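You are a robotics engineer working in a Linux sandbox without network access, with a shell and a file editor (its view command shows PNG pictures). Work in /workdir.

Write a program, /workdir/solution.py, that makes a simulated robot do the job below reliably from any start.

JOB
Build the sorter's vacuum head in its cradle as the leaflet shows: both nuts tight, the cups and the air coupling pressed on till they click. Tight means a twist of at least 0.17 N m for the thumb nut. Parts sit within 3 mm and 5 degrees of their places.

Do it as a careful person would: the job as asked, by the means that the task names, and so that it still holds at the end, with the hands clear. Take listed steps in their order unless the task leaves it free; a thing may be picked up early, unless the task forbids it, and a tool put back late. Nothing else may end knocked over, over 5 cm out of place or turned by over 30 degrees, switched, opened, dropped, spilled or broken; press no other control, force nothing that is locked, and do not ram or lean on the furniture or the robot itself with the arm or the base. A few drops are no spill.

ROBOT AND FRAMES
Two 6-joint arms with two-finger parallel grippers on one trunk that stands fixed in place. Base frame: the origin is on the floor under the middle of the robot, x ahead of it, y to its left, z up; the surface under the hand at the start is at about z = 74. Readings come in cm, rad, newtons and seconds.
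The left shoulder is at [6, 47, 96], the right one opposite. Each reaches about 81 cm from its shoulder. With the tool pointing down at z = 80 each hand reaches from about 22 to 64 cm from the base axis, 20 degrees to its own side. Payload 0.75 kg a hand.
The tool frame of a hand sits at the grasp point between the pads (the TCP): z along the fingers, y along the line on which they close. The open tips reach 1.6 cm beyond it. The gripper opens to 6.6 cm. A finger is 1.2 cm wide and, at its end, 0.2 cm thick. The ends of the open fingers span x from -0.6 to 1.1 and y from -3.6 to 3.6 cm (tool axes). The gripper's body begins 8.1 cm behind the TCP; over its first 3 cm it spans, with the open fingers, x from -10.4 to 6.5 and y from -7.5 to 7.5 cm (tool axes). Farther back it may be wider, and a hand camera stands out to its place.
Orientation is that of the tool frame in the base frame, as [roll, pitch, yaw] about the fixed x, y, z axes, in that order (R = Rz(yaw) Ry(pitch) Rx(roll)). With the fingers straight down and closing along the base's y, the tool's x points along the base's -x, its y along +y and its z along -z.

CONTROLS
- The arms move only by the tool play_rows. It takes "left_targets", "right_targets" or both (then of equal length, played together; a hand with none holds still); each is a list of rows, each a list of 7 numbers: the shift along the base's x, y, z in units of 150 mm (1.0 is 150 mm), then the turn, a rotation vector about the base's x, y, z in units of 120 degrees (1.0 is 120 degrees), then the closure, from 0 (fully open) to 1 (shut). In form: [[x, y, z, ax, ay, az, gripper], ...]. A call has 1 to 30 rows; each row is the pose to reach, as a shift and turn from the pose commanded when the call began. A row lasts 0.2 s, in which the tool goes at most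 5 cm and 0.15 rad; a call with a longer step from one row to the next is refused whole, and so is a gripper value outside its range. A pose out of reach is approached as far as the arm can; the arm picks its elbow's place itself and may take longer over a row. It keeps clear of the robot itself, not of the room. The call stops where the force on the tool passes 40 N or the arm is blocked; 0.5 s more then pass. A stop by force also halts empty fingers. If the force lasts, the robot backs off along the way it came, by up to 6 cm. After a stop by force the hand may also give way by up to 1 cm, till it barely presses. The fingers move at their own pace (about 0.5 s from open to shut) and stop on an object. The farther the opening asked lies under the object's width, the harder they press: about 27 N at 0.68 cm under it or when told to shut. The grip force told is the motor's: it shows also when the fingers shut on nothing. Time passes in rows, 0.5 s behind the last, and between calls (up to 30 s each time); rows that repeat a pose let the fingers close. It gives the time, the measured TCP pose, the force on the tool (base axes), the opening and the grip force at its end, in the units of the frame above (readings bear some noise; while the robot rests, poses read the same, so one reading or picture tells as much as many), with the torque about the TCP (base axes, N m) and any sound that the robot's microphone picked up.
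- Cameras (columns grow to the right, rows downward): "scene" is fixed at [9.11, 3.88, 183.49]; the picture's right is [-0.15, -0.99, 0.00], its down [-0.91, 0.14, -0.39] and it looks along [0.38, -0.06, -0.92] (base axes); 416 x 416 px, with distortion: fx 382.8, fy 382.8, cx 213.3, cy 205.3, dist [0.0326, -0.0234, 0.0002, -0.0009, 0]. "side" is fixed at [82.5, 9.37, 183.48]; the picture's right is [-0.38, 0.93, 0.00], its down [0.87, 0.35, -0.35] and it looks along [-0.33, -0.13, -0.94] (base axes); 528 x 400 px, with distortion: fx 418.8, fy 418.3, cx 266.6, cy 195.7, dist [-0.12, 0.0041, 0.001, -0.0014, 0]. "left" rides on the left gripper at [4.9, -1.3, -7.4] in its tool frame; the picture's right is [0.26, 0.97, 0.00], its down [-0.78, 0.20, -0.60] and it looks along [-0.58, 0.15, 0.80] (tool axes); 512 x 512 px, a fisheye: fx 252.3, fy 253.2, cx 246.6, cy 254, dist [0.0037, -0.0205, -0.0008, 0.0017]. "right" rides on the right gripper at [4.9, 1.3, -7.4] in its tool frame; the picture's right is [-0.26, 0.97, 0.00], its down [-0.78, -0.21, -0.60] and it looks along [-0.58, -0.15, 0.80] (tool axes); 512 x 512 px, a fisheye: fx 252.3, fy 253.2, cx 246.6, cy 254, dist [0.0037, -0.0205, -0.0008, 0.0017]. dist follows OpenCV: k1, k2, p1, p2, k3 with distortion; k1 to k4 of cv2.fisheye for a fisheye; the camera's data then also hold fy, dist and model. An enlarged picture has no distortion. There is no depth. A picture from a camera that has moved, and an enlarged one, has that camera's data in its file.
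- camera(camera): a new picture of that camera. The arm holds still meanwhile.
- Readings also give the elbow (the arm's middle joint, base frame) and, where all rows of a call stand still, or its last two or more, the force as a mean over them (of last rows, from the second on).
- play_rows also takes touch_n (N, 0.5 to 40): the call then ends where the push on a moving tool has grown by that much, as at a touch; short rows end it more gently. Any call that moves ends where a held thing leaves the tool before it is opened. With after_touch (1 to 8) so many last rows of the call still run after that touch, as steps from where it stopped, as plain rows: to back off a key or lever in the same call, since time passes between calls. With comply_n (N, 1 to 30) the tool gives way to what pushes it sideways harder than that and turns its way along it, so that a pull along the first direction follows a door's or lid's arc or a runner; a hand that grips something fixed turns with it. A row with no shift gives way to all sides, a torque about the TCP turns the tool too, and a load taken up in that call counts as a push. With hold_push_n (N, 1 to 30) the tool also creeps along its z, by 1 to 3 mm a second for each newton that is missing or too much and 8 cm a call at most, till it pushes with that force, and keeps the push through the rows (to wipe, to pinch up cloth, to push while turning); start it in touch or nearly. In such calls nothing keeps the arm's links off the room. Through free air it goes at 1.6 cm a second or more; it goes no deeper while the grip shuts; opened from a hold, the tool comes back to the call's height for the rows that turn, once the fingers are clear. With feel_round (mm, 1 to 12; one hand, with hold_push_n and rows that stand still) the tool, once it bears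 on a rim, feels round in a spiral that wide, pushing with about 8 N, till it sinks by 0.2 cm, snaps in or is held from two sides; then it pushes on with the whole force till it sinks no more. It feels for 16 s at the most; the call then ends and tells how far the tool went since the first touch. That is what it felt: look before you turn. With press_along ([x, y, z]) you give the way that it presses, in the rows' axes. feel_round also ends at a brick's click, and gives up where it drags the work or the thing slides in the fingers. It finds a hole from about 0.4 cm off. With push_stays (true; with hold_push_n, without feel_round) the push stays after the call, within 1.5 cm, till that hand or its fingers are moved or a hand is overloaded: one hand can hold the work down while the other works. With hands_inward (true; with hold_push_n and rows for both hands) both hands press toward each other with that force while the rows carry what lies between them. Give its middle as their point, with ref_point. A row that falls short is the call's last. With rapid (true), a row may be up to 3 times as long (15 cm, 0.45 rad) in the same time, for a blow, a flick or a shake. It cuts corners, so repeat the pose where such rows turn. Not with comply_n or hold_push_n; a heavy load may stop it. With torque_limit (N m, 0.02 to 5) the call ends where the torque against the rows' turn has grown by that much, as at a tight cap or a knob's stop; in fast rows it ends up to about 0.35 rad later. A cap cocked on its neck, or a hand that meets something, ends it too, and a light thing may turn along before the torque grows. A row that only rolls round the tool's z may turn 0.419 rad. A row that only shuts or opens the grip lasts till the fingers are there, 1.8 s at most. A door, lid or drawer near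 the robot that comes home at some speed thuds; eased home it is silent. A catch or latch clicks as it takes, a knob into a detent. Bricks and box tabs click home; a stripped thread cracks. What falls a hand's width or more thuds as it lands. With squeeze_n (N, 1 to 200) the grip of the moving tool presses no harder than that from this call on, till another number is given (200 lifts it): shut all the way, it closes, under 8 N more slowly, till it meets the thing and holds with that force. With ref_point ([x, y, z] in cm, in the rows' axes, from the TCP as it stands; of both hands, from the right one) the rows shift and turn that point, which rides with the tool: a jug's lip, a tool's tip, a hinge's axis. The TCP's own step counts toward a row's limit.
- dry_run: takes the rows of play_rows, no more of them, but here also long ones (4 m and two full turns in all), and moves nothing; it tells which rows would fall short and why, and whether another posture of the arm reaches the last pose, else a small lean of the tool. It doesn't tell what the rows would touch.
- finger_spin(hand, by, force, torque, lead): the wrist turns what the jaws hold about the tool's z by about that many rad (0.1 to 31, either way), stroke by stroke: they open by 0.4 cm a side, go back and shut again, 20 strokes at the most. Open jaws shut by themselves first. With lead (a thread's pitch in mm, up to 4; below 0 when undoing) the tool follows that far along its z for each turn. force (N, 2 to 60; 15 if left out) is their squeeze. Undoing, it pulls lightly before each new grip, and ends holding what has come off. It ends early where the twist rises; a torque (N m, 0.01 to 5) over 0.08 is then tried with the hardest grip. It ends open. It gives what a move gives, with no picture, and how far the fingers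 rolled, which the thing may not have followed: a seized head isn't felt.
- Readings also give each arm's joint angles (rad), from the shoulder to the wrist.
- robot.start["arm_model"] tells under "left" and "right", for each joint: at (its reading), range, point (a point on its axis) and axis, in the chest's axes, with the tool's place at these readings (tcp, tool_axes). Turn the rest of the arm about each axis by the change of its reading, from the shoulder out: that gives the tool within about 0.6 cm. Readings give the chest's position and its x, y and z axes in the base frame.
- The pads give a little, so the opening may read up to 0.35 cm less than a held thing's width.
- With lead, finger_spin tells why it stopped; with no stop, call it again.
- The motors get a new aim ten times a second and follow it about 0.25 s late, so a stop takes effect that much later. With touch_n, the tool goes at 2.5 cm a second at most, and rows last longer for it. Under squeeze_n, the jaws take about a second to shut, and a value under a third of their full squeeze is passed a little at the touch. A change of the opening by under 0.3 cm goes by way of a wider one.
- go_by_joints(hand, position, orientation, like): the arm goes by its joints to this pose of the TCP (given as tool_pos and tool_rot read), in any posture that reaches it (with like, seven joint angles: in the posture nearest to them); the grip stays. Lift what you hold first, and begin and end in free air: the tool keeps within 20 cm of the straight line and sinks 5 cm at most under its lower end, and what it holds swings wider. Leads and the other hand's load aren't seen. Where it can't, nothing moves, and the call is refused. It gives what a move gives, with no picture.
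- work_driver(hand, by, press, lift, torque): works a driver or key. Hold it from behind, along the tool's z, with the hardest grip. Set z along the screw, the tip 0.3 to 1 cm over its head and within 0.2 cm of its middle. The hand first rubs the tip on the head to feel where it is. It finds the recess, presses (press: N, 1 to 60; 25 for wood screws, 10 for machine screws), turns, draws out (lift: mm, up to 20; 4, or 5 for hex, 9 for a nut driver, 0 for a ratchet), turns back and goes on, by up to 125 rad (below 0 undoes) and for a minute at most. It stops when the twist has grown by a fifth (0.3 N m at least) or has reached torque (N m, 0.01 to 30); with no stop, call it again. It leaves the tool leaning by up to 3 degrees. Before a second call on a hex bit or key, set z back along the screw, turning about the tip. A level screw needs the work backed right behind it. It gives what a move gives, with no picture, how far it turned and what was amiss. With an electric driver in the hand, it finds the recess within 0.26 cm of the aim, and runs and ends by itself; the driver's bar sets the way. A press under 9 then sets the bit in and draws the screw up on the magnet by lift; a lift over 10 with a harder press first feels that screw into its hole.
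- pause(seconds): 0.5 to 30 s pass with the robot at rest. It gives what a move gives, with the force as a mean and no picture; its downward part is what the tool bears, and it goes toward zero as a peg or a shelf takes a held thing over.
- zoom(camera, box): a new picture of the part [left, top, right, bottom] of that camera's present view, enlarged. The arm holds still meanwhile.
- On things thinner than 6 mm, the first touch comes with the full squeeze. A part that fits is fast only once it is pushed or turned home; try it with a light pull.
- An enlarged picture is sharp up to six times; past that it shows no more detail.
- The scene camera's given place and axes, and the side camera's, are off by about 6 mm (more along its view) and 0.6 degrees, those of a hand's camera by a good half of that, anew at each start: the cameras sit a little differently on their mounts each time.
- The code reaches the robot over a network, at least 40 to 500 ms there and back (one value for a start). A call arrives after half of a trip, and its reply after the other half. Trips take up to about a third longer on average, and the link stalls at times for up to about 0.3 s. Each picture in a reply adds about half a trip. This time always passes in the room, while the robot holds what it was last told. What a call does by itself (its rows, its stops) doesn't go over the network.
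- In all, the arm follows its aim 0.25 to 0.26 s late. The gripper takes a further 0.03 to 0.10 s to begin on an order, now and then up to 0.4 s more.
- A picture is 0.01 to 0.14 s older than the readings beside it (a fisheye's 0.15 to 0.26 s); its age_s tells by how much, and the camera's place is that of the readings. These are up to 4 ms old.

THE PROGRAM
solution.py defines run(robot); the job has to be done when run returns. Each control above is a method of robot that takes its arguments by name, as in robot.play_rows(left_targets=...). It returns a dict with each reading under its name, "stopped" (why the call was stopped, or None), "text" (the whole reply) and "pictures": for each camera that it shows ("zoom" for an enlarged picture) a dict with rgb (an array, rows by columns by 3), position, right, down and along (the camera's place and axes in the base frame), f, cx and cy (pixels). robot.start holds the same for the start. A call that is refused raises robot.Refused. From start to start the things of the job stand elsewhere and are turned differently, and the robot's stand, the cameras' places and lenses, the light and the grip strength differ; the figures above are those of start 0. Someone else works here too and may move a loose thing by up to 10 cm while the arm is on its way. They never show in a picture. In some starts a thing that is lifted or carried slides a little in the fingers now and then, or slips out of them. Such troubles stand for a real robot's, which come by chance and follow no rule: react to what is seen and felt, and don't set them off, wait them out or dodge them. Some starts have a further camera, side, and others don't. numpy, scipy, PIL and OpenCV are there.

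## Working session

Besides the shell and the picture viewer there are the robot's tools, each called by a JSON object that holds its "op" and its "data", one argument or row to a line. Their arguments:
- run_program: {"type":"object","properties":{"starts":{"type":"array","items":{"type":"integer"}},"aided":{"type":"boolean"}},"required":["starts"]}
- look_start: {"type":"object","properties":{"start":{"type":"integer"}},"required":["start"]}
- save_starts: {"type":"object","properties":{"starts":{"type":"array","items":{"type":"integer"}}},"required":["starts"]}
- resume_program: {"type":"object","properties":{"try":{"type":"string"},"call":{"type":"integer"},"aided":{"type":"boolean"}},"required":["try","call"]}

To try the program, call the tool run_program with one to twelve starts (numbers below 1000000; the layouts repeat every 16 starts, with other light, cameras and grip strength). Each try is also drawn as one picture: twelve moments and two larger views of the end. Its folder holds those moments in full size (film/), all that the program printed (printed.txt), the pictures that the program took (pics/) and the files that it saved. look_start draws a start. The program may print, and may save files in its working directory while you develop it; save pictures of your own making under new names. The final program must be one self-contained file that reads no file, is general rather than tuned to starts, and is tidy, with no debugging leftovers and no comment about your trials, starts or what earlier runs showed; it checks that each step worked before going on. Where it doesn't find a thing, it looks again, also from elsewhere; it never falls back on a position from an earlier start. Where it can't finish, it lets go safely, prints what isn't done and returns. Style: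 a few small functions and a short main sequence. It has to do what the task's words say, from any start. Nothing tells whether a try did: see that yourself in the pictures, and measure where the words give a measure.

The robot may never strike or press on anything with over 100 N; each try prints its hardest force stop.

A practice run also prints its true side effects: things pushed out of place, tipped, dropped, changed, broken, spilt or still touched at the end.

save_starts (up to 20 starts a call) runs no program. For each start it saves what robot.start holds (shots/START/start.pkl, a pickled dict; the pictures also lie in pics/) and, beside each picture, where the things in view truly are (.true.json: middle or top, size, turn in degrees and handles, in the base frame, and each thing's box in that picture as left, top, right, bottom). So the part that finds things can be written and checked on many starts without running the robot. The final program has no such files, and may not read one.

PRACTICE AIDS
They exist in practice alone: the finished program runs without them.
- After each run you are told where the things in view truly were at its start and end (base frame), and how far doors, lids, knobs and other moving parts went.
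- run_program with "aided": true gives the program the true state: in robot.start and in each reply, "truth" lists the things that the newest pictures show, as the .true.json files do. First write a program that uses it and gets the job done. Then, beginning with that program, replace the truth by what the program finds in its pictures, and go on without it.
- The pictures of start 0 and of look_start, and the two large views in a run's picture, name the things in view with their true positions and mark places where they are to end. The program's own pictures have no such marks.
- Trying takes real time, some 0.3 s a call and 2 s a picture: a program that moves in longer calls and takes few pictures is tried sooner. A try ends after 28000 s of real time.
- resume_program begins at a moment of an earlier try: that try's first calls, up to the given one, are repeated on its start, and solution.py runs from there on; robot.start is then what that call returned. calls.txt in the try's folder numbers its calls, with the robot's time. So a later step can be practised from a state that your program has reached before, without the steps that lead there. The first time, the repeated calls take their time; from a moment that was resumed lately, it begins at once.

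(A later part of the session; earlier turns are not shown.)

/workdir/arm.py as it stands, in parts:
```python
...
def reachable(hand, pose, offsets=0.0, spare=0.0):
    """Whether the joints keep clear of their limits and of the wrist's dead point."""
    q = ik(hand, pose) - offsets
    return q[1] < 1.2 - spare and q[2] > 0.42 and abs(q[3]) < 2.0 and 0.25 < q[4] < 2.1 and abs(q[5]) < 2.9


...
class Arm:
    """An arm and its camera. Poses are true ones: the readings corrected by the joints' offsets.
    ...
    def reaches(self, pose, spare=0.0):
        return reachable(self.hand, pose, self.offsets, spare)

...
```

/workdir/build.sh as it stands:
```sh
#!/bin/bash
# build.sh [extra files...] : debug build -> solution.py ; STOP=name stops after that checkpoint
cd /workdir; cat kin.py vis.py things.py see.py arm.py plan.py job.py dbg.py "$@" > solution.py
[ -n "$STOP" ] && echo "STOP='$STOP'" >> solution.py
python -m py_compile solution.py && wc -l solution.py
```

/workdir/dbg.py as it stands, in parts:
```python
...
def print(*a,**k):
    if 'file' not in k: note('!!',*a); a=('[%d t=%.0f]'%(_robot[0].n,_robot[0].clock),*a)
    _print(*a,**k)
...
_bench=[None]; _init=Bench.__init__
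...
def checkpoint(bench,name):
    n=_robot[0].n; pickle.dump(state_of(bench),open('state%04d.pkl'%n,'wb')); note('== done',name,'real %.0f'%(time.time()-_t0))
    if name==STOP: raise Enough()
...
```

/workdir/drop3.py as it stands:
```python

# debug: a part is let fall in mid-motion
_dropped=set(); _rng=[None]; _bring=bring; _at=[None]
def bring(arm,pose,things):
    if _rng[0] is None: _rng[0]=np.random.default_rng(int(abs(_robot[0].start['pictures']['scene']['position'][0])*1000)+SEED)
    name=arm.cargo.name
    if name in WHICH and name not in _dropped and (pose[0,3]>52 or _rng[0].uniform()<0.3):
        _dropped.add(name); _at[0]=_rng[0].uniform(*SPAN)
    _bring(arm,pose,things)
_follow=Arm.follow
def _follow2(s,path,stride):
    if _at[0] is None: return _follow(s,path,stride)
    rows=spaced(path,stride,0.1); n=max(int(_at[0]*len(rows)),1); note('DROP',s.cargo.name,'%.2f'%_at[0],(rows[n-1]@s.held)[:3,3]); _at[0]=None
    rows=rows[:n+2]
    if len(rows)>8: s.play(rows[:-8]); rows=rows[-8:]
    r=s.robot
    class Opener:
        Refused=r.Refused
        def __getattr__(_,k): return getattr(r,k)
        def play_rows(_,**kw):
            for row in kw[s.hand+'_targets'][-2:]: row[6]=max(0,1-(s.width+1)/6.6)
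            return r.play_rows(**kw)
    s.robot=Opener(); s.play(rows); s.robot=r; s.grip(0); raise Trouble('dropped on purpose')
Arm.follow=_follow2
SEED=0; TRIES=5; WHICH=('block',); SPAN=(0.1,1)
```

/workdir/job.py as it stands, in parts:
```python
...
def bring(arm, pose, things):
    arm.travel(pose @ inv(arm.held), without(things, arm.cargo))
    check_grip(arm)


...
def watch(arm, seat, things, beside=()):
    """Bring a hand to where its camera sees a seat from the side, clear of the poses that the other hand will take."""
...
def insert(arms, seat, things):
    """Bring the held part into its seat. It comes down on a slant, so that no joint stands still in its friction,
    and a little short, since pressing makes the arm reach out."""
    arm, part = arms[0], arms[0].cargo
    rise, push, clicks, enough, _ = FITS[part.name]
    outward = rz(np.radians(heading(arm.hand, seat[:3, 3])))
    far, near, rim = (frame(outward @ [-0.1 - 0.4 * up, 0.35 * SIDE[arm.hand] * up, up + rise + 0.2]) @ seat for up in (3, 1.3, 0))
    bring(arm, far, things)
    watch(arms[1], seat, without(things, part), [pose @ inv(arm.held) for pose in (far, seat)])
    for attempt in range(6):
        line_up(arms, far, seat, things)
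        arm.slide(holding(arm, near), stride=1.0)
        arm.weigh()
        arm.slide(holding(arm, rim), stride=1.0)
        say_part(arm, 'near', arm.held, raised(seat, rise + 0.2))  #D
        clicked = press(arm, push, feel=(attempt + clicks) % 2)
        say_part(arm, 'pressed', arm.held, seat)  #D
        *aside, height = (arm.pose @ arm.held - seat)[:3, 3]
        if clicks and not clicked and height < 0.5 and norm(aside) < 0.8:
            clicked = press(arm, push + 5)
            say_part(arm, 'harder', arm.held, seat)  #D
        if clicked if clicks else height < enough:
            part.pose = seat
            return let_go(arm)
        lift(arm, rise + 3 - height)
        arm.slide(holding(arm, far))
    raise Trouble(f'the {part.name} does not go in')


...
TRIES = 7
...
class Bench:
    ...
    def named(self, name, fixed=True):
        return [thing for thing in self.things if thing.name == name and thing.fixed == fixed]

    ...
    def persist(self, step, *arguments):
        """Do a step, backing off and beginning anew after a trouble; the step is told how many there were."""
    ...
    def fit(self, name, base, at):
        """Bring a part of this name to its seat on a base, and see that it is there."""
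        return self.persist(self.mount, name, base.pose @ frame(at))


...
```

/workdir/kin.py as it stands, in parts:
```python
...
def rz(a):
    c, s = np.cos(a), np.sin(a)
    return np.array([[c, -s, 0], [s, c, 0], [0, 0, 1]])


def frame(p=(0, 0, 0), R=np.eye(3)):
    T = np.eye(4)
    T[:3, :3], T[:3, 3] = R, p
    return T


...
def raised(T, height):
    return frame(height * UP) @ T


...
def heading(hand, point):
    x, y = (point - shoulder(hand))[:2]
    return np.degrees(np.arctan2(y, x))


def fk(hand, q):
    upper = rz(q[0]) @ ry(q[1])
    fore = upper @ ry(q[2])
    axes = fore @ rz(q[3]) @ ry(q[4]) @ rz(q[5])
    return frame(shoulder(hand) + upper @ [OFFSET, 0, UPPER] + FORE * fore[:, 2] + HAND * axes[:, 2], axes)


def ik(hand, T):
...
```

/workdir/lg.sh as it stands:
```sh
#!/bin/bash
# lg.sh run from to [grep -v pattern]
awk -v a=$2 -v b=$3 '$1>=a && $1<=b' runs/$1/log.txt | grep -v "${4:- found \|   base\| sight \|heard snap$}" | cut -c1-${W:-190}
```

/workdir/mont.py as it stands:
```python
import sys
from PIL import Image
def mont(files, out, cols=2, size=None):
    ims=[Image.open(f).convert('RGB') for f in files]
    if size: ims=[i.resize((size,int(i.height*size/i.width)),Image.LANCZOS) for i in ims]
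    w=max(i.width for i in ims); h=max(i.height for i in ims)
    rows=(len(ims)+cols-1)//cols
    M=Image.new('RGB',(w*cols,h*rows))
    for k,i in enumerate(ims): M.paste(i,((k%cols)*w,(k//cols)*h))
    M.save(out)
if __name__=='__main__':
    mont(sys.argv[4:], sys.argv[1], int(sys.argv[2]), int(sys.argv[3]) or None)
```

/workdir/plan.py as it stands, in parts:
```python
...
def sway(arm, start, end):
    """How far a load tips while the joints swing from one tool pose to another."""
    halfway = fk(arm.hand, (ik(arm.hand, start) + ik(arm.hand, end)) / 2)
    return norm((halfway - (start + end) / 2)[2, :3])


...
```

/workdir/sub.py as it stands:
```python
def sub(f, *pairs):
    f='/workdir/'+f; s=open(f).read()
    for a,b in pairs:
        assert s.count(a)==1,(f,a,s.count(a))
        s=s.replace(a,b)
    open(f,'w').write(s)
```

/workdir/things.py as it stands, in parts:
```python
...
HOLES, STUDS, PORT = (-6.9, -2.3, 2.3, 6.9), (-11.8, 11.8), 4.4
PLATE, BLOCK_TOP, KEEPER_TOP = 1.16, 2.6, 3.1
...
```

{"op": "run_program", "data": {
  "starts": [0,2,4,5,6,8,9,10,11,12,14,15]
}}

```text
start 0: the program ran to its end; ended at 247 s after 140 calls; force stops 0; side effects: none; picture: runs/045_start0/film.png
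truly, at the start (base frame, cm): manifold block middle [41.1, 28.8, 76.4], turned -159.0 degrees; brass stem middle [63.0, -23.0, 77.3], turned -90.0 degrees; brass stem middle [63.0, -27.5, 77.3], turned -90.0 degrees; brass stem middle [63.0, -32.0, 77.3], turned -90.0 degrees; brass stem middle [63.0, -36.5, 77.3], turned -90.0 degrees; keeper plate middle [63.0, 33.0, 75.8], turned -90.0 degrees; suction cup middle [48.9, -31.8, 75.3], turned -180.0 degrees; suction cup middle [42.6, -8.8, 75.3], turned -57.0 degrees; suction cup middle [68.4, -46.1, 75.3], turned 12.0 degrees; suction cup middle [57.4, -23.7, 75.3], turned 107.0 degrees; thumb nut middle [72.1, -34.2, 75.1], turned 6.0 degrees; thumb nut middle [50.8, 10.0, 75.1], turned 170.0 degrees; air coupling middle [43.0, -30.0, 76.1], turned 42.0 degrees
truly, at the end (base frame, cm): manifold block middle [58.9, 0.1, 77.6], turned -90.0 degrees; brass stem middle [63.0, -23.0, 77.3], turned -90.0 degrees; brass stem middle [63.0, -27.5, 77.3], turned -90.0 degrees; brass stem middle [63.0, -32.0, 77.3], turned -90.0 degrees; brass stem middle [63.0, -36.5, 77.3], turned -90.0 degrees; keeper plate middle [63.0, 33.0, 75.8], turned -90.0 degrees; suction cup middle [48.9, -31.8, 75.3], turned -180.0 degrees; suction cup middle [42.7, -9.8, 75.1], turned -90.0 degrees; suction cup middle [68.4, -46.1, 75.3], turned 12.0 degrees; suction cup middle [57.4, -23.7, 75.3], turned 107.0 degrees; thumb nut middle [72.1, -34.2, 75.1], turned 6.0 degrees; thumb nut middle [49.6, 10.3, 75.2], turned -107.0 degrees; air coupling middle [43.0, -30.0, 76.1], turned 42.0 degrees
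[74 t=126] dropped on purpose; trying again

start 2: the program ran to its end; ended at 197 s after 114 calls; force stops 0; side effects: none; picture: runs/045_start2/film.png
truly, at the start (base frame, cm): manifold block middle [47.0, 9.8, 76.4], turned -110.0 degrees; brass stem middle [63.0, -23.0, 77.3], turned -90.0 degrees; brass stem middle [63.0, -27.5, 77.3], turned -90.0 degrees; brass stem middle [63.0, -32.0, 77.3], turned -90.0 degrees; brass stem middle [63.0, -36.5, 77.3], turned -90.0 degrees; keeper plate middle [63.0, 33.0, 75.8], turned -90.0 degrees; suction cup middle [38.0, -9.0, 75.3], turned -85.0 degrees; suction cup middle [44.8, -44.4, 75.3], turned -17.0 degrees; suction cup middle [38.9, -26.4, 75.3], turned 99.0 degrees; suction cup middle [42.4, -18.0, 75.3], turned 173.0 degrees; thumb nut middle [55.3, -45.4, 75.1], turned 47.0 degrees; thumb nut middle [56.3, -19.9, 75.1], turned -180.0 degrees; air coupling middle [56.2, -25.2, 76.1], turned 108.0 degrees
truly, at the end (base frame, cm): manifold block middle [58.9, 0.1, 77.6], turned -90.0 degrees; brass stem middle [63.0, -23.0, 77.3], turned -90.0 degrees; brass stem middle [63.0, -27.5, 77.3], turned -90.0 degrees; brass stem middle [63.0, -32.0, 77.3], turned -90.0 degrees; brass stem middle [63.0, -36.5, 77.3], turned -90.0 degrees; keeper plate middle [63.0, 33.0, 75.8], turned -90.0 degrees; suction cup middle [38.0, -9.0, 75.3], turned -85.0 degrees; suction cup middle [44.8, -44.4, 75.3], turned -17.0 degrees; suction cup middle [38.9, -26.4, 75.3], turned 99.0 degrees; suction cup middle [42.4, -18.0, 75.3], turned 173.0 degrees; thumb nut middle [55.3, -45.4, 75.1], turned 47.0 degrees; thumb nut middle [56.3, -19.9, 75.1], turned -180.0 degrees; air coupling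 middle [56.2, -25.2, 76.1], turned 108.0 degrees
[56 t=94] dropped on purpose; trying again

start 4: the program ran to its end; ended at 192 s after 110 calls; force stops 0; side effects: none; picture: runs/045_start4/film.png
truly, at the start (base frame, cm): manifold block middle [44.0, 20.1, 76.4], turned -160.0 degrees; brass stem middle [63.0, -23.0, 77.3], turned -90.0 degrees; brass stem middle [63.0, -27.5, 77.3], turned -90.0 degrees; brass stem middle [63.0, -32.0, 77.3], turned -90.0 degrees; brass stem middle [63.0, -36.5, 77.3], turned -90.0 degrees; keeper plate middle [63.0, 33.0, 75.8], turned -90.0 degrees; suction cup middle [46.5, -1.4, 75.3], turned -42.0 degrees; suction cup middle [51.8, -7.1, 75.3], turned 40.0 degrees; suction cup middle [44.5, -40.3, 75.3], turned 83.0 degrees; suction cup middle [42.0, -12.6, 75.3], turned -170.0 degrees; thumb nut middle [51.8, -35.8, 75.1], turned 129.0 degrees; thumb nut middle [37.7, -28.7, 75.1], turned -159.0 degrees; air coupling middle [56.0, -30.8, 76.1], turned 78.0 degrees
truly, at the end (base frame, cm): manifold block middle [58.9, 0.0, 77.6], turned -90.0 degrees; brass stem middle [63.0, -23.0, 77.3], turned -90.0 degrees; brass stem middle [63.0, -27.5, 77.3], turned -90.0 degrees; brass stem middle [63.0, -32.0, 77.3], turned -90.0 degrees; brass stem middle [63.0, -36.5, 77.3], turned -90.0 degrees; keeper plate middle [63.0, 33.0, 75.8], turned -90.0 degrees; suction cup middle [46.5, -1.4, 75.3], turned -42.0 degrees; suction cup middle [51.8, -7.1, 75.3], turned 40.0 degrees; suction cup middle [44.5, -40.3, 75.3], turned 83.0 degrees; suction cup middle [42.0, -12.6, 75.3], turned -170.0 degrees; thumb nut middle [51.8, -35.8, 75.1], turned 129.0 degrees; thumb nut middle [37.7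, -28.7, 75.1], turned -159.0 degrees; air coupling middle [56.0, -30.8, 76.1], turned 78.0 degrees
[56 t=100] dropped on purpose; trying again

start 5: the program ran to its end; ended at 202 s after 126 calls; force stops 0; side effects: none; picture: runs/045_start5/film.png
truly, at the start (base frame, cm): manifold block middle [41.5, 30.0, 76.4], turned 61.0 degrees; brass stem middle [63.0, -23.0, 77.3], turned -90.0 degrees; brass stem middle [63.0, -27.5, 77.3], turned -90.0 degrees; brass stem middle [63.0, -32.0, 77.3], turned -90.0 degrees; brass stem middle [63.0, -36.5, 77.3], turned -90.0 degrees; keeper plate middle [63.0, 33.0, 75.8], turned -90.0 degrees; suction cup middle [48.1, -19.4, 75.3], turned -18.0 degrees; suction cup middle [41.7, -45.2, 75.3], turned -107.0 degrees; suction cup middle [40.8, -10.7, 75.3], turned 96.0 degrees; suction cup middle [49.7, -33.8, 75.3], turned -75.0 degrees; thumb nut middle [46.1, -40.0, 75.1], turned -41.0 degrees; thumb nut middle [46.1, -13.1, 75.1], turned 159.0 degrees; air coupling middle [55.4, -43.4, 76.1], turned 148.0 degrees
truly, at the end (base frame, cm): manifold block middle [58.9, 0.0, 77.6], turned -90.0 degrees; brass stem middle [63.0, -23.0, 77.3], turned -90.0 degrees; brass stem middle [63.0, -27.5, 77.3], turned -90.0 degrees; brass stem middle [63.0, -32.0, 77.3], turned -90.0 degrees; brass stem middle [63.0, -36.5, 77.3], turned -90.0 degrees; keeper plate middle [63.0, 33.0, 75.8], turned -90.0 degrees; suction cup middle [48.1, -19.4, 75.3], turned -18.0 degrees; suction cup middle [41.7, -45.2, 75.3], turned -107.0 degrees; suction cup middle [40.8, -10.7, 75.3], turned 96.0 degrees; suction cup middle [49.7, -33.8, 75.3], turned -75.0 degrees; thumb nut middle [46.1, -40.0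, 75.1], turned -41.0 degrees; thumb nut middle [46.1, -13.1, 75.1], turned 159.0 degrees; air coupling middle [55.4, -43.4, 76.1], turned 148.0 degrees
[57 t=98] dropped on purpose; trying again

start 6: the program ran to its end; ended at 225 s after 127 calls; force stops 0; side effects: none; picture: runs/045_start6/film.png
truly, at the start (base frame, cm): manifold block middle [42.3, 18.1, 76.4], turned 73.0 degrees; brass stem middle [63.0, -23.0, 77.3], turned -90.0 degrees; brass stem middle [63.0, -27.5, 77.3], turned -90.0 degrees; brass stem middle [63.0, -32.0, 77.3], turned -90.0 degrees; brass stem middle [63.0, -36.5, 77.3], turned -90.0 degrees; keeper plate middle [63.0, 33.0, 75.8], turned -90.0 degrees; suction cup middle [50.1, -23.0, 75.3], turned -25.0 degrees; suction cup middle [50.4, -10.0, 75.3], turned -132.0 degrees; suction cup middle [72.6, -27.3, 75.3], turned -110.0 degrees; suction cup middle [33.2, -24.7, 75.3], turned -83.0 degrees; thumb nut middle [69.8, -18.5, 75.1], turned -6.0 degrees; thumb nut middle [54.6, -42.3, 75.1], turned 77.0 degrees; air coupling middle [64.5, -47.0, 74.9], turned -176.0 degrees
truly, at the end (base frame, cm): manifold block middle [58.9, 0.0, 77.6], turned -90.0 degrees; brass stem middle [63.0, -23.0, 77.3], turned -90.0 degrees; brass stem middle [63.0, -27.5, 77.3], turned -90.0 degrees; brass stem middle [63.0, -32.0, 77.3], turned -90.0 degrees; brass stem middle [63.0, -36.5, 77.3], turned -90.0 degrees; keeper plate middle [63.0, 33.0, 75.8], turned -90.0 degrees; suction cup middle [50.1, -23.0, 75.3], turned -25.0 degrees; suction cup middle [50.4, -10.0, 75.3], turned -132.0 degrees; suction cup middle [72.6, -27.3, 75.3], turned -110.0 degrees; suction cup middle [33.2, -24.7, 75.3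], turned -83.0 degrees; thumb nut middle [69.8, -18.5, 75.1], turned -6.0 degrees; thumb nut middle [54.6, -42.3, 75.1], turned 77.0 degrees; air coupling middle [64.5, -47.0, 74.9], turned -176.0 degrees
[73 t=133] dropped on purpose; trying again

start 8: the program ran to its end; ended at 223 s after 114 calls; force stops 0; side effects: none; picture: runs/045_start8/film.png
truly, at the start (base frame, cm): manifold block middle [41.1, 41.1, 76.4], turned -115.0 degrees; brass stem middle [63.0, -23.0, 77.3], turned -90.0 degrees; brass stem middle [63.0, -27.5, 77.3], turned -90.0 degrees; brass stem middle [63.0, -32.0, 77.3], turned -90.0 degrees; brass stem middle [63.0, -36.5, 77.3], turned -90.0 degrees; keeper plate middle [63.0, 33.0, 75.8], turned -90.0 degrees; suction cup middle [70.3, -14.9, 75.3], turned 39.0 degrees; suction cup middle [48.8, -9.3, 75.3], turned 112.0 degrees; suction cup middle [40.3, -10.3, 75.3], turned -46.0 degrees; suction cup middle [43.7, -46.8, 75.3], turned -179.0 degrees; thumb nut middle [46.1, -39.0, 75.1], turned -25.0 degrees; thumb nut middle [67.8, -36.8, 75.1], turned 169.0 degrees; air coupling middle [45.7, -32.9, 76.1], turned -176.0 degrees
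truly, at the end (base frame, cm): manifold block middle [58.9, 0.0, 77.6], turned -90.0 degrees; brass stem middle [63.0, -23.0, 77.3], turned -90.0 degrees; brass stem middle [63.0, -27.5, 77.3], turned -90.0 degrees; brass stem middle [63.0, -32.0, 77.3], turned -90.0 degrees; brass stem middle [63.0, -36.5, 77.3], turned -90.0 degrees; keeper plate middle [67.0, 32.4, 74.2], turned -92.0 degrees; suction cup middle [70.3, -14.9, 75.3], turned 39.0 degrees; suction cup middle [48.8, -9.3, 75.3], turned 112.0 degrees; suction cup middle [40.3, -10.3, 75.3], turned -46.0 degrees; suction cup middle [43.7, -46.8, 75.3], turned -179.0 degrees; thumb nut middle [46.1, -39.0, 75.1], turned -25.0 degrees; thumb nut middle [67.8, -36.8, 75.1], turned 169.0 degrees; air coupling middle [45.7, -32.9, 76.1], turned -176.0 degrees
[57 t=114] dropped on purpose; trying again

start 9: the program ran to its end; ended at 233 s after 125 calls; force stops 0; side effects: none; picture: runs/045_start9/film.png
truly, at the start (base frame, cm): manifold block middle [44.5, 35.7, 76.4], turned 111.0 degrees; brass stem middle [63.0, -23.0, 77.3], turned -90.0 degrees; brass stem middle [63.0, -27.5, 77.3], turned -90.0 degrees; brass stem middle [63.0, -32.0, 77.3], turned -90.0 degrees; brass stem middle [63.0, -36.5, 77.3], turned -90.0 degrees; keeper plate middle [63.0, 33.0, 75.8], turned -90.0 degrees; suction cup middle [35.5, -6.2, 75.3], turned 61.0 degrees; suction cup middle [46.8, -3.7, 75.3], turned 88.0 degrees; suction cup middle [53.2, -35.3, 75.3], turned -106.0 degrees; suction cup middle [41.6, -41.1, 75.3], turned 59.0 degrees; thumb nut middle [53.4, -29.1, 75.1], turned -128.0 degrees; thumb nut middle [68.7, -30.8, 75.1], turned -141.0 degrees; air coupling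 middle [75.2, -27.3, 76.1], turned 165.0 degrees
truly, at the end (base frame, cm): manifold block middle [59.0, -0.1, 77.6], turned -90.0 degrees; brass stem middle [63.0, -23.0, 77.3], turned -90.0 degrees; brass stem middle [63.0, -27.5, 77.3], turned -90.0 degrees; brass stem middle [63.0, -32.0, 77.3], turned -90.0 degrees; brass stem middle [63.0, -36.5, 77.3], turned -90.0 degrees; keeper plate middle [63.0, 33.0, 75.8], turned -90.0 degrees; suction cup middle [35.5, -6.2, 75.3], turned 61.0 degrees; suction cup middle [46.8, -3.7, 75.3], turned 88.0 degrees; suction cup middle [53.2, -35.3, 75.3], turned -106.0 degrees; suction cup middle [41.6, -41.1, 75.3], turned 59.0 degrees; thumb nut middle [53.4, -29.1, 75.1], turned -128.0 degrees; thumb nut middle [68.7, -30.8, 75.1], turned -141.0 degrees; air coupling middle [75.2, -27.3, 76.1], turned 165.0 degrees
[71 t=133] dropped on purpose; trying again

start 10: the program ran to its end; ended at 177 s after 111 calls; force stops 0; side effects: none; picture: runs/045_start10/film.png
truly, at the start (base frame, cm): manifold block middle [43.7, 28.2, 76.4], turned -86.0 degrees; brass stem middle [63.0, -23.0, 77.3], turned -90.0 degrees; brass stem middle [63.0, -27.5, 77.3], turned -90.0 degrees; brass stem middle [63.0, -32.0, 77.3], turned -90.0 degrees; brass stem middle [63.0, -36.5, 77.3], turned -90.0 degrees; keeper plate middle [63.0, 33.0, 75.8], turned -90.0 degrees; suction cup middle [36.2, -15.4, 75.3], turned 95.0 degrees; suction cup middle [50.7, 2.2, 75.3], turned 87.0 degrees; suction cup middle [40.6, -4.5, 75.3], turned 146.0 degrees; suction cup middle [53.3, -24.9, 75.3], turned -172.0 degrees; thumb nut middle [46.8, -2.7, 75.1], turned -95.0 degrees; thumb nut middle [75.8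, -27.8, 75.1], turned -164.0 degrees; air coupling middle [42.5, -39.0, 76.1], turned 16.0 degrees; leaflet middle [77.6, 6.1, 87.3], turned -92.0 degrees
truly, at the end (base frame, cm): manifold block middle [59.0, -0.1, 77.6], turned -90.0 degrees; brass stem middle [63.0, -23.0, 77.3], turned -90.0 degrees; brass stem middle [63.0, -27.5, 77.3], turned -90.0 degrees; brass stem middle [63.0, -32.0, 77.3], turned -90.0 degrees; brass stem middle [63.0, -36.5, 77.3], turned -90.0 degrees; keeper plate middle [63.0, 33.0, 75.8], turned -90.0 degrees; suction cup middle [36.2, -15.4, 75.3], turned 95.0 degrees; suction cup middle [50.7, 2.2, 75.3], turned 87.0 degrees; suction cup middle [40.6, -4.5, 75.3], turned 146.0 degrees; suction cup middle [53.3, -24.9, 75.3], turned -172.0 degrees; thumb nut middle [46.8, -2.7, 75.1], turned -95.0 degrees; thumb nut middle [75.8, -27.8, 75.1], turned -164.0 degrees; air coupling middle [42.5, -39.0, 76.1], turned 16.0 degrees
[57 t=95] dropped on purpose; trying again

start 11: the program ran to its end; ended at 199 s after 125 calls; force stops 0; side effects: none; picture: runs/045_start11/film.png
truly, at the start (base frame, cm): manifold block middle [41.1, 28.7, 76.4], turned 134.0 degrees; brass stem middle [63.0, -23.0, 77.3], turned -90.0 degrees; brass stem middle [63.0, -27.5, 77.3], turned -90.0 degrees; brass stem middle [63.0, -32.0, 77.3], turned -90.0 degrees; brass stem middle [63.0, -36.5, 77.3], turned -90.0 degrees; keeper plate middle [63.0, 33.0, 75.8], turned -90.0 degrees; suction cup middle [68.3, -32.7, 75.3], turned -43.0 degrees; suction cup middle [42.1, 3.9, 75.3], turned 33.0 degrees; suction cup middle [40.0, -16.9, 75.3], turned -156.0 degrees; suction cup middle [56.8, -19.2, 75.3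], turned -36.0 degrees; thumb nut middle [32.8, -22.2, 75.1], turned 40.0 degrees; thumb nut middle [74.9, -36.2, 75.1], turned 114.0 degrees; air coupling middle [46.9, -8.3, 76.1], turned -12.0 degrees
truly, at the end (base frame, cm): manifold block middle [59.0, -0.1, 77.6], turned -90.0 degrees; brass stem middle [63.0, -23.0, 77.3], turned -90.0 degrees; brass stem middle [63.0, -27.5, 77.3], turned -90.0 degrees; brass stem middle [63.0, -32.0, 77.3], turned -90.0 degrees; brass stem middle [63.0, -36.5, 77.3], turned -90.0 degrees; keeper plate middle [63.0, 33.0, 75.8], turned -90.0 degrees; suction cup middle [68.3, -32.7, 75.3], turned -43.0 degrees; suction cup middle [42.1, 3.9, 75.3], turned 33.0 degrees; suction cup middle [40.0, -16.9, 75.3], turned -156.0 degrees; suction cup middle [56.8, -19.2, 75.3], turned -36.0 degrees; thumb nut middle [32.8, -22.2, 75.1], turned 40.0 degrees; thumb nut middle [74.9, -36.2, 75.1], turned 114.0 degrees; air coupling middle [46.9, -8.3, 76.1], turned -12.0 degrees
[71 t=116] dropped on purpose; trying again

start 12: the program ran to its end; ended at 295 s after 149 calls; force stops 0; side effects: none; picture: runs/045_start12/film.png
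truly, at the start (base frame, cm): manifold block middle [38.8, 40.4, 76.4], turned 24.0 degrees; brass stem middle [63.0, -23.0, 77.3], turned -90.0 degrees; brass stem middle [63.0, -27.5, 77.3], turned -90.0 degrees; brass stem middle [63.0, -32.0, 77.3], turned -90.0 degrees; brass stem middle [63.0, -36.5, 77.3], turned -90.0 degrees; keeper plate middle [63.0, 33.0, 75.8], turned -90.0 degrees; suction cup middle [44.5, -36.9, 75.3], turned -28.0 degrees; suction cup middle [52.2, -32.8, 75.3], turned 84.0 degrees; suction cup middle [72.9, -40.6, 75.3], turned 78.0 degrees; suction cup middle [73.7, -47.1, 75.3], turned -66.0 degrees; thumb nut middle [45.1, -8.4, 75.1], turned 136.0 degrees; thumb nut middle [54.3, -25.9, 75.1], turned -144.0 degrees; air coupling middle [58.4, -19.1, 76.1], turned 110.0 degrees
truly, at the end (base frame, cm): manifold block middle [58.9, -0.1, 77.6], turned -90.0 degrees; brass stem middle [63.0, -23.0, 77.3], turned -90.0 degrees; brass stem middle [63.0, -27.5, 77.3], turned -90.0 degrees; brass stem middle [63.0, -32.0, 77.3], turned -90.0 degrees; brass stem middle [63.0, -36.5, 77.3], turned -90.0 degrees; keeper plate middle [63.0, 33.0, 75.8], turned -90.0 degrees; suction cup middle [44.5, -36.9, 75.3], turned -28.0 degrees; suction cup middle [52.2, -32.8, 75.3], turned 84.0 degrees; suction cup middle [72.9, -40.6, 75.3], turned 78.0 degrees; suction cup middle [73.7, -47.1, 75.3], turned -66.0 degrees; thumb nut middle [47.1, -14.6, 75.2], turned -123.0 degrees; thumb nut middle [54.3, -25.9, 75.1], turned -144.0 degrees; air coupling middle [58.4, -19.1, 76.1], turned 110.0 degrees
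[74 t=140] dropped on purpose; trying again

start 14: the program ran to its end; ended at 186 s after 111 calls; force stops 0; side effects: none; picture: runs/045_start14/film.png
truly, at the start (base frame, cm): manifold block middle [39.6, 22.7, 76.4], turned -136.0 degrees; brass stem middle [63.0, -23.0, 77.3], turned -90.0 degrees; brass stem middle [63.0, -27.5, 77.3], turned -90.0 degrees; brass stem middle [63.0, -32.0, 77.3], turned -90.0 degrees; brass stem middle [63.0, -36.5, 77.3], turned -90.0 degrees; keeper plate middle [63.0, 33.0, 75.8], turned -90.0 degrees; suction cup middle [45.7, -48.5, 75.3], turned 15.0 degrees; suction cup middle [65.0, -13.7, 75.3], turned -78.0 degrees; suction cup middle [40.6, 6.9, 75.3], turned -76.0 degrees; suction cup middle [36.9, -39.2, 75.3], turned 80.0 degrees; thumb nut middle [47.3, -11.5, 75.1], turned -161.0 degrees; thumb nut middle [45.3, -38.1, 75.1], turned -73.0 degrees; air coupling middle [38.5, -11.2, 76.1], turned 47.0 degrees
truly, at the end (base frame, cm): manifold block middle [59.0, 0.0, 77.6], turned -90.0 degrees; brass stem middle [63.0, -23.0, 77.3], turned -90.0 degrees; brass stem middle [63.0, -27.5, 77.3], turned -90.0 degrees; brass stem middle [63.0, -32.0, 77.3], turned -90.0 degrees; brass stem middle [63.0, -36.5, 77.3], turned -90.0 degrees; keeper plate middle [63.0, 33.0, 75.8], turned -90.0 degrees; suction cup middle [45.7, -48.5, 75.3], turned 15.0 degrees; suction cup middle [65.0, -13.7, 75.3], turned -78.0 degrees; suction cup middle [40.6, 6.9, 75.3], turned -76.0 degrees; suction cup middle [36.9, -39.2, 75.3], turned 80.0 degrees; thumb nut middle [47.3, -11.5, 75.1], turned -161.0 degrees; thumb nut middle [45.3, -38.1, 75.1], turned -73.0 degrees; air coupling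 middle [38.5, -11.2, 76.1], turned 47.0 degrees
[57 t=98] dropped on purpose; trying again

start 15: the program ran to its end; ended at 233 s after 113 calls; force stops 0; side effects: none; picture: runs/045_start15/film.png
truly, at the start (base frame, cm): manifold block middle [37.8, 20.3, 76.4], turned 78.0 degrees; brass stem middle [63.0, -23.0, 77.3], turned -90.0 degrees; brass stem middle [63.0, -27.5, 77.3], turned -90.0 degrees; brass stem middle [63.0, -32.0, 77.3], turned -90.0 degrees; brass stem middle [63.0, -36.5, 77.3], turned -90.0 degrees; keeper plate middle [63.0, 33.0, 75.8], turned -90.0 degrees; suction cup middle [74.2, -36.8, 75.3], turned -5.0 degrees; suction cup middle [48.9, -8.3, 75.3], turned -128.0 degrees; suction cup middle [65.1, -10.8, 75.3], turned -42.0 degrees; suction cup middle [34.8, -18.7, 75.3], turned 26.0 degrees; thumb nut middle [44.7, -41.1, 75.1], turned -114.0 degrees; thumb nut middle [48.9, 8.6, 75.1], turned -87.0 degrees; air coupling middle [48.3, -30.7, 76.1], turned 37.0 degrees
truly, at the end (base frame, cm): manifold block middle [58.9, 0.0, 77.6], turned -90.0 degrees; brass stem middle [63.0, -23.0, 77.3], turned -90.0 degrees; brass stem middle [63.0, -27.5, 77.3], turned -90.0 degrees; brass stem middle [63.0, -32.0, 77.3], turned -90.0 degrees; brass stem middle [63.0, -36.5, 77.3], turned -90.0 degrees; keeper plate middle [63.0, 33.0, 75.8], turned -90.0 degrees; suction cup middle [74.2, -36.8, 75.3], turned -5.0 degrees; suction cup middle [48.9, -8.3, 75.3], turned -128.0 degrees; suction cup middle [65.1, -10.8, 75.3], turned -42.0 degrees; suction cup middle [34.8, -18.7, 75.3], turned 26.0 degrees; thumb nut middle [44.7, -41.1, 75.1], turned -114.0 degrees; thumb nut middle [48.9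, 8.6, 75.1], turned -87.0 degrees; air coupling middle [48.3, -30.7, 76.1], turned 37.0 degrees
[59 t=128] dropped on purpose; trying again
```

```bash
cd /workdir && export OMP_NUM_THREADS=1; grep -h DROP runs/045_*/log.txt | cut -c1-80; W=170 ./lg.sh 045_start8 46 114 " found \(cup\|nut\|stem\|coup\)\|   base\| sight \|heard snap$"; python mont.py /tmp/m.png 3 500 runs/045_start8/film/{04,05,06,07,08,11}_*.png; cat k22.py | head -20
```

```text
  71  121 DROP block 0.60 [47.62  3.19 81.85]
  55   92 DROP block 0.47 [50.84 19.26 80.05]
  69  113 DROP block 0.35 [48.48 23.89 79.72]
  71  135 DROP block 0.61 [47.29  2.92 81.89]
  55   95 DROP block 0.25 [41.25 21.85 81.92]
  56  118 DROP block 0.77 [39.25 28.73 79.24]
  54   91 DROP block 0.97 [55.78  2.02 79.81]
  54   97 DROP block 0.19 [43.33 21.49 85.  ]
  54   92 DROP block 0.32 [41.33 23.29 79.72]
  71  130 DROP block 0.35 [48.75 24.85 83.09]
  54  108 DROP block 0.61 [56.5  20.21 81.4 ]
  69  130 DROP block 0.42 [41.03  7.72 81.75]
  46   79 furnish leaflet [76.39 -3.75 74.  ] 0.78
  46   79 found keeper [63.   32.75 75.6 ] 0.96 up 1.0 yaw 90
  46   79 found block [39.25 42.   74.  ] 0.87 up 1.0 yaw -114
  46   79 furnish rack [ 63.2  -32.45  74.  ] 0.71
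  46   79 == done setup real 99
  46   79 route block [39.25 42.   74.  ] left tilt 40 [ 14.  38. 106. -34.  67. -30.] -> [57.14 -0.13 75.77] [ -32.   67.   40.  -40.   53. -101.] True 5.4
  48   98 inspect block [0.44 -0.29 0.08 | -0.2 0.1 -1.5] 1.03^ 0.97^
  52  105 down l [0.03 -0.08 -0.05 | -0.2 -0.2 -0.4] F [-5 -1  3] w 4.99 
  53  106 shut l [0.10 -0.01 -0.10 | -0.2 -0.4 -0.5] F [-4 -2  3] w 3.58 
  54  108 DROP block 0.61 [56.5  20.21 81.4 ]
  57  114 !! dropped on purpose; trying again
  66  138 seated block 0.40 [-0.09 0.19 0.12 | 0.2 0.0 -0.0]
  86  151 found keeper [66.5 31.5 75.6] 0.85 up 1.0 yaw 87
  86  151 found block [53.25 22.5  74.  ] 0.85 up 1.0 yaw -120
  86  151 route block [53.25 22.5  74.  ] left tilt 40 [-11.  62.  54. -38.  81. -59.] -> [57.14 -0.13 75.77] [ -32.   67.   40.  -40.   53. -101.] True 4.5
  88  170 inspect block [0.29 -0.27 0.24 | 0.5 -0.2 0.9] 1.03^ 0.97^
  92  176 down l [-0.10 0.07 -0.06 | -0.2 0.3 0.1] F [-9  4  6] w 4.99 
  93  178 shut l [-0.02 0.07 -0.11 | -0.1 0.4 -0.0] F [-7  2  6] w 3.58 
  94  180 haul l [-0.41 0.29 -0.98 | 0.6 1.1 0.1] F [-14   3  -2] w 3.58 
  95  181 haul l [-0.43 0.32 -1.39 | 1.0 1.5 0.0] F [ 15  -3 -10] w 3.58 
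  96  183 haul l [-0.47 0.38 -1.30 | 1.0 1.3 -0.0] F [ 14  -2 -11] w 3.58 
 101  193 line_up 0.89 [-0.10 0.03 -0.10 | 0.1 0.1 -0.0]
 103  197 near l [0.10 0.18 0.01 | 0.0 0.1 0.4] F [-16  -3  -1] w 3.58 
 105  201 pressed l [0.15 0.13 -0.24 | -0.2 0.2 0.0] F [-12  -3  -3] w 3.58 
 111  207 seated block 0.93 [-0.08 -0.07 -0.00 | -0.0 -0.0 -0.0]
 111  207 == done block real 214
 111  207 times {'go_by_joints': (5, 5), 'play_rows': (50, 120), 'zoom': (34, 29), 'camera': (22, 36)} real 214 cpu 19
exec(open('/workdir/off.py').read())
import time
def arms_of(run):
    S=pickle.load(open(sorted(glob.glob(f'runs/{run}/state*.pkl'))[0],'rb')); out=[]
    for d in S['arms']:
        a=Arm.__new__(Arm); a.__dict__.update(d); out.append(a)
    return out
if __name__=='__main__':
  run,n=sys.argv[1],int(sys.argv[2])
  views,poses,things=load(f'runs/{run}/o{n:04d}_inspect.pkl'); arms=arms_of(run)
  block=[t for t in things if t.name=='block'][0]; block.pose=poses[0]; others=without(things,block)
  print([(t.name,t.at) for t in things if norm(t.at-block.at)<18]); print(block.at,np.degrees(Rotation.from_matrix(block.pose[:3,:3]).as_euler('xyz')))
  for up in (0,0.5,1,2.6):
    for angle in np.arange(0,16,1)*0.05:
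        H=holds(arms,block,raised(rolled(block.pose,angle),up),others,1.4)
        if H: print(up,'%.2f'%angle,{(k[0].hand,k[1]):round(h.cost,1) for k,h in H.items()})
```

View /tmp/m.png

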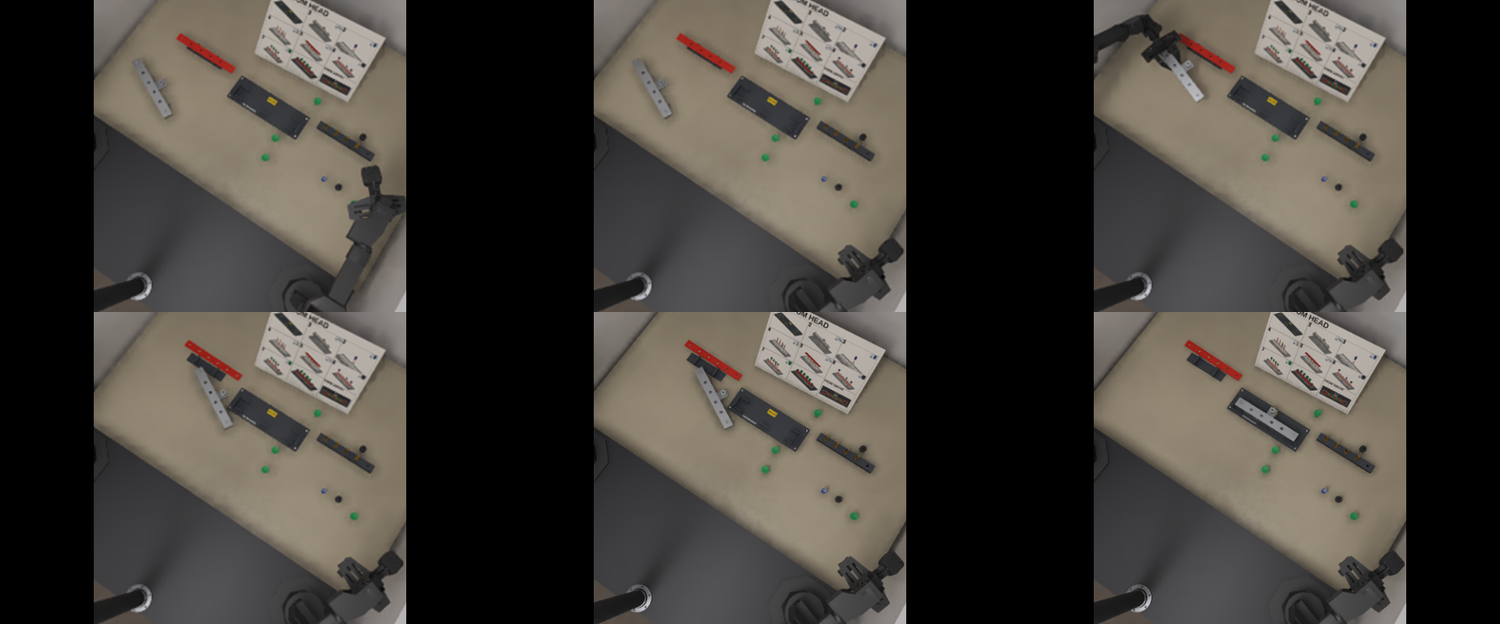

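```bash
cd /workdir && export OMP_NUM_THREADS=1 && python - <<'E'
from sub import sub
sub('job.py',("""    bring(arm, far, things)
    watch(""","""    in_front = frame(outward @ [-11, 0, 0.5]) @ far
    if not part.round and arm.reaches(in_front @ inv(arm.held)):
        bring(arm, in_front, things)
    bring(arm, far, things)
    watch("""))
E
cat > k27.py <<'E'
exec(open('off.py').read())
import re
for f in sorted(glob.glob('runs/044_start*/log.txt')):
    for l in open(f):
        m=re.match(r'\s*(\d+)\s+\d+ route (block|keeper) .* (left|right) tilt \d+ \[(.*?)\] -> \[(.*?)\] \[(.*?)\] True',l)
        if not m: continue
        q0=np.radians(np.array(m.group(4).split(),float)); at=np.array(m.group(5).split(),float); q=np.radians(np.array(m.group(6).split(),float)); h=m.group(3)
        T=frame(rz(np.radians(heading(h,at)))@[-12.3,1,4.7+3*(m.group(2)=='keeper')])@fk(h,q); S=raised(fk(h,q0),6); F=raised(fk(h,q),4.2)
        A=type('A',(),dict(hand=h))
        print(f[5:17],m.group(2),np.degrees(ik(h,T)).round(),reachable(h,T),'sway %.2f %.2f was %.2f'%(sway(A,S,T),sway(A,T,F),sway(A,S,F)))
E
python k27.py | sort -k2,2 | cut -c1-130
```

```text
044_start40/ block [-28.  37.  90. -54.  42. -78.] True sway 0.09 0.02 was 0.16
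044_start41/ block [-27.  38.  90. -53.  44. -79.] True sway 0.04 0.02 was 0.10
044_start41/ block [-27.  38.  90. -53.  44. -79.] True sway 0.04 0.02 was 0.10
044_start42/ block [-28.  38.  89. -54.  45. -81.] True sway 0.01 0.02 was 0.00
044_start43/ block [-28.  37.  90. -53.  44. -81.] True sway 0.03 0.02 was 0.03
044_start44/ block [-28.  38.  89. -53.  44. -80.] True sway 0.03 0.02 was 0.09
044_start45/ block [-28.  38.  89. -53.  43. -79.] True sway 0.03 0.02 was 0.03
044_start46/ block [-27.  38.  89. -53.  46. -81.] True sway 0.06 0.01 was 0.12
044_start47/ block [-28.  38.  89. -53.  44. -80.] True sway 0.03 0.02 was 0.03
044_start48/ block [-28.  38.  90. -54.  42. -77.] True sway 0.03 0.02 was 0.09
044_start49/ block [-27.  38.  89. -53.  43. -79.] True sway 0.04 0.02 was 0.11
044_start50/ block [-28.  37.  90. -54.  42. -79.] True sway 0.01 0.02 was 0.04
044_start51/ block [-28.  37.  90. -55.  41. -76.] True sway 0.00 0.02 was 0.04
044_start51/ block [-28.  37.  90. -55.  41. -76.] True sway 0.02 0.02 was 0.07
044_start40/ keeper [-24.  31.  89. -39.  52. -91.] True sway 0.01 0.01 was 0.02
044_start41/ keeper [-23.  30.  91. -40.  51. -90.] True sway 0.01 0.01 was 0.02
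044_start42/ keeper [-24.  31.  92. -40.  51. -90.] True sway 0.01 0.01 was 0.02
044_start43/ keeper [-24.  31.  92. -40.  51. -91.] True sway 0.01 0.01 was 0.02
044_start44/ keeper [-24.  32.  89. -40.  53. -91.] True sway 0.00 0.01 was 0.02
044_start44/ keeper [-24.  32.  89. -40.  53. -91.] True sway 0.01 0.01 was 0.02
044_start45/ keeper [-24.  31.  90. -40.  51. -90.] True sway 0.00 0.01 was 0.02
044_start46/ keeper [-24.  30.  92. -40.  51. -90.] True sway 0.01 0.00 was 0.02
044_start47/ keeper [-23.  31.  90. -40.  52. -90.] True sway 0.01 0.01 was 0.02
044_start48/ keeper [-23.  32.  88. -39.  52. -91.] True sway 0.00 0.01 was 0.02
044_start49/ keeper [-23.  30.  90. -40.  52. -91.] True sway 0.00 0.01 was 0.02
044_start49/ keeper [-23.  30.  90. -40.  52. -91.] True sway 0.02 0.01 was 0.00
044_start50/ keeper [-24.  32.  90. -39.  52. -91.] True sway 0.00 0.01 was 0.02
044_start51/ keeper [-24.  32.  88. -39.  52. -91.] True sway 0.00 0.01 was 0.02
```

```bash
cd /workdir && cat > one.py <<'E'

# debug: the block, then one stem that is let fall
def build(bench):
    cradle = bench.persist(bench.set_up); checkpoint(bench,'setup')
    block = bench.fit('block', cradle, (0, 0, PLATE)); checkpoint(bench,'block')
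    bench.fit('stem', block, (HOLES[_rng[0].integers(4)], 0, 0.8)); checkpoint(bench,'stem')
_follow3=Arm.follow
def _follow4(s,path,stride):
    if _at[0] is not None:
        for t in _bench[0].named('stem',False): t.fixed=t is not s.cargo
    return _follow3(s,path,stride)
Arm.follow=_follow4
WHICH=('stem',); SPAN=(0,0.8); TRIES=4; SEED=2
E
STOP=stem ./build.sh drop3.py one.py
```

```text
1646 solution.py
```

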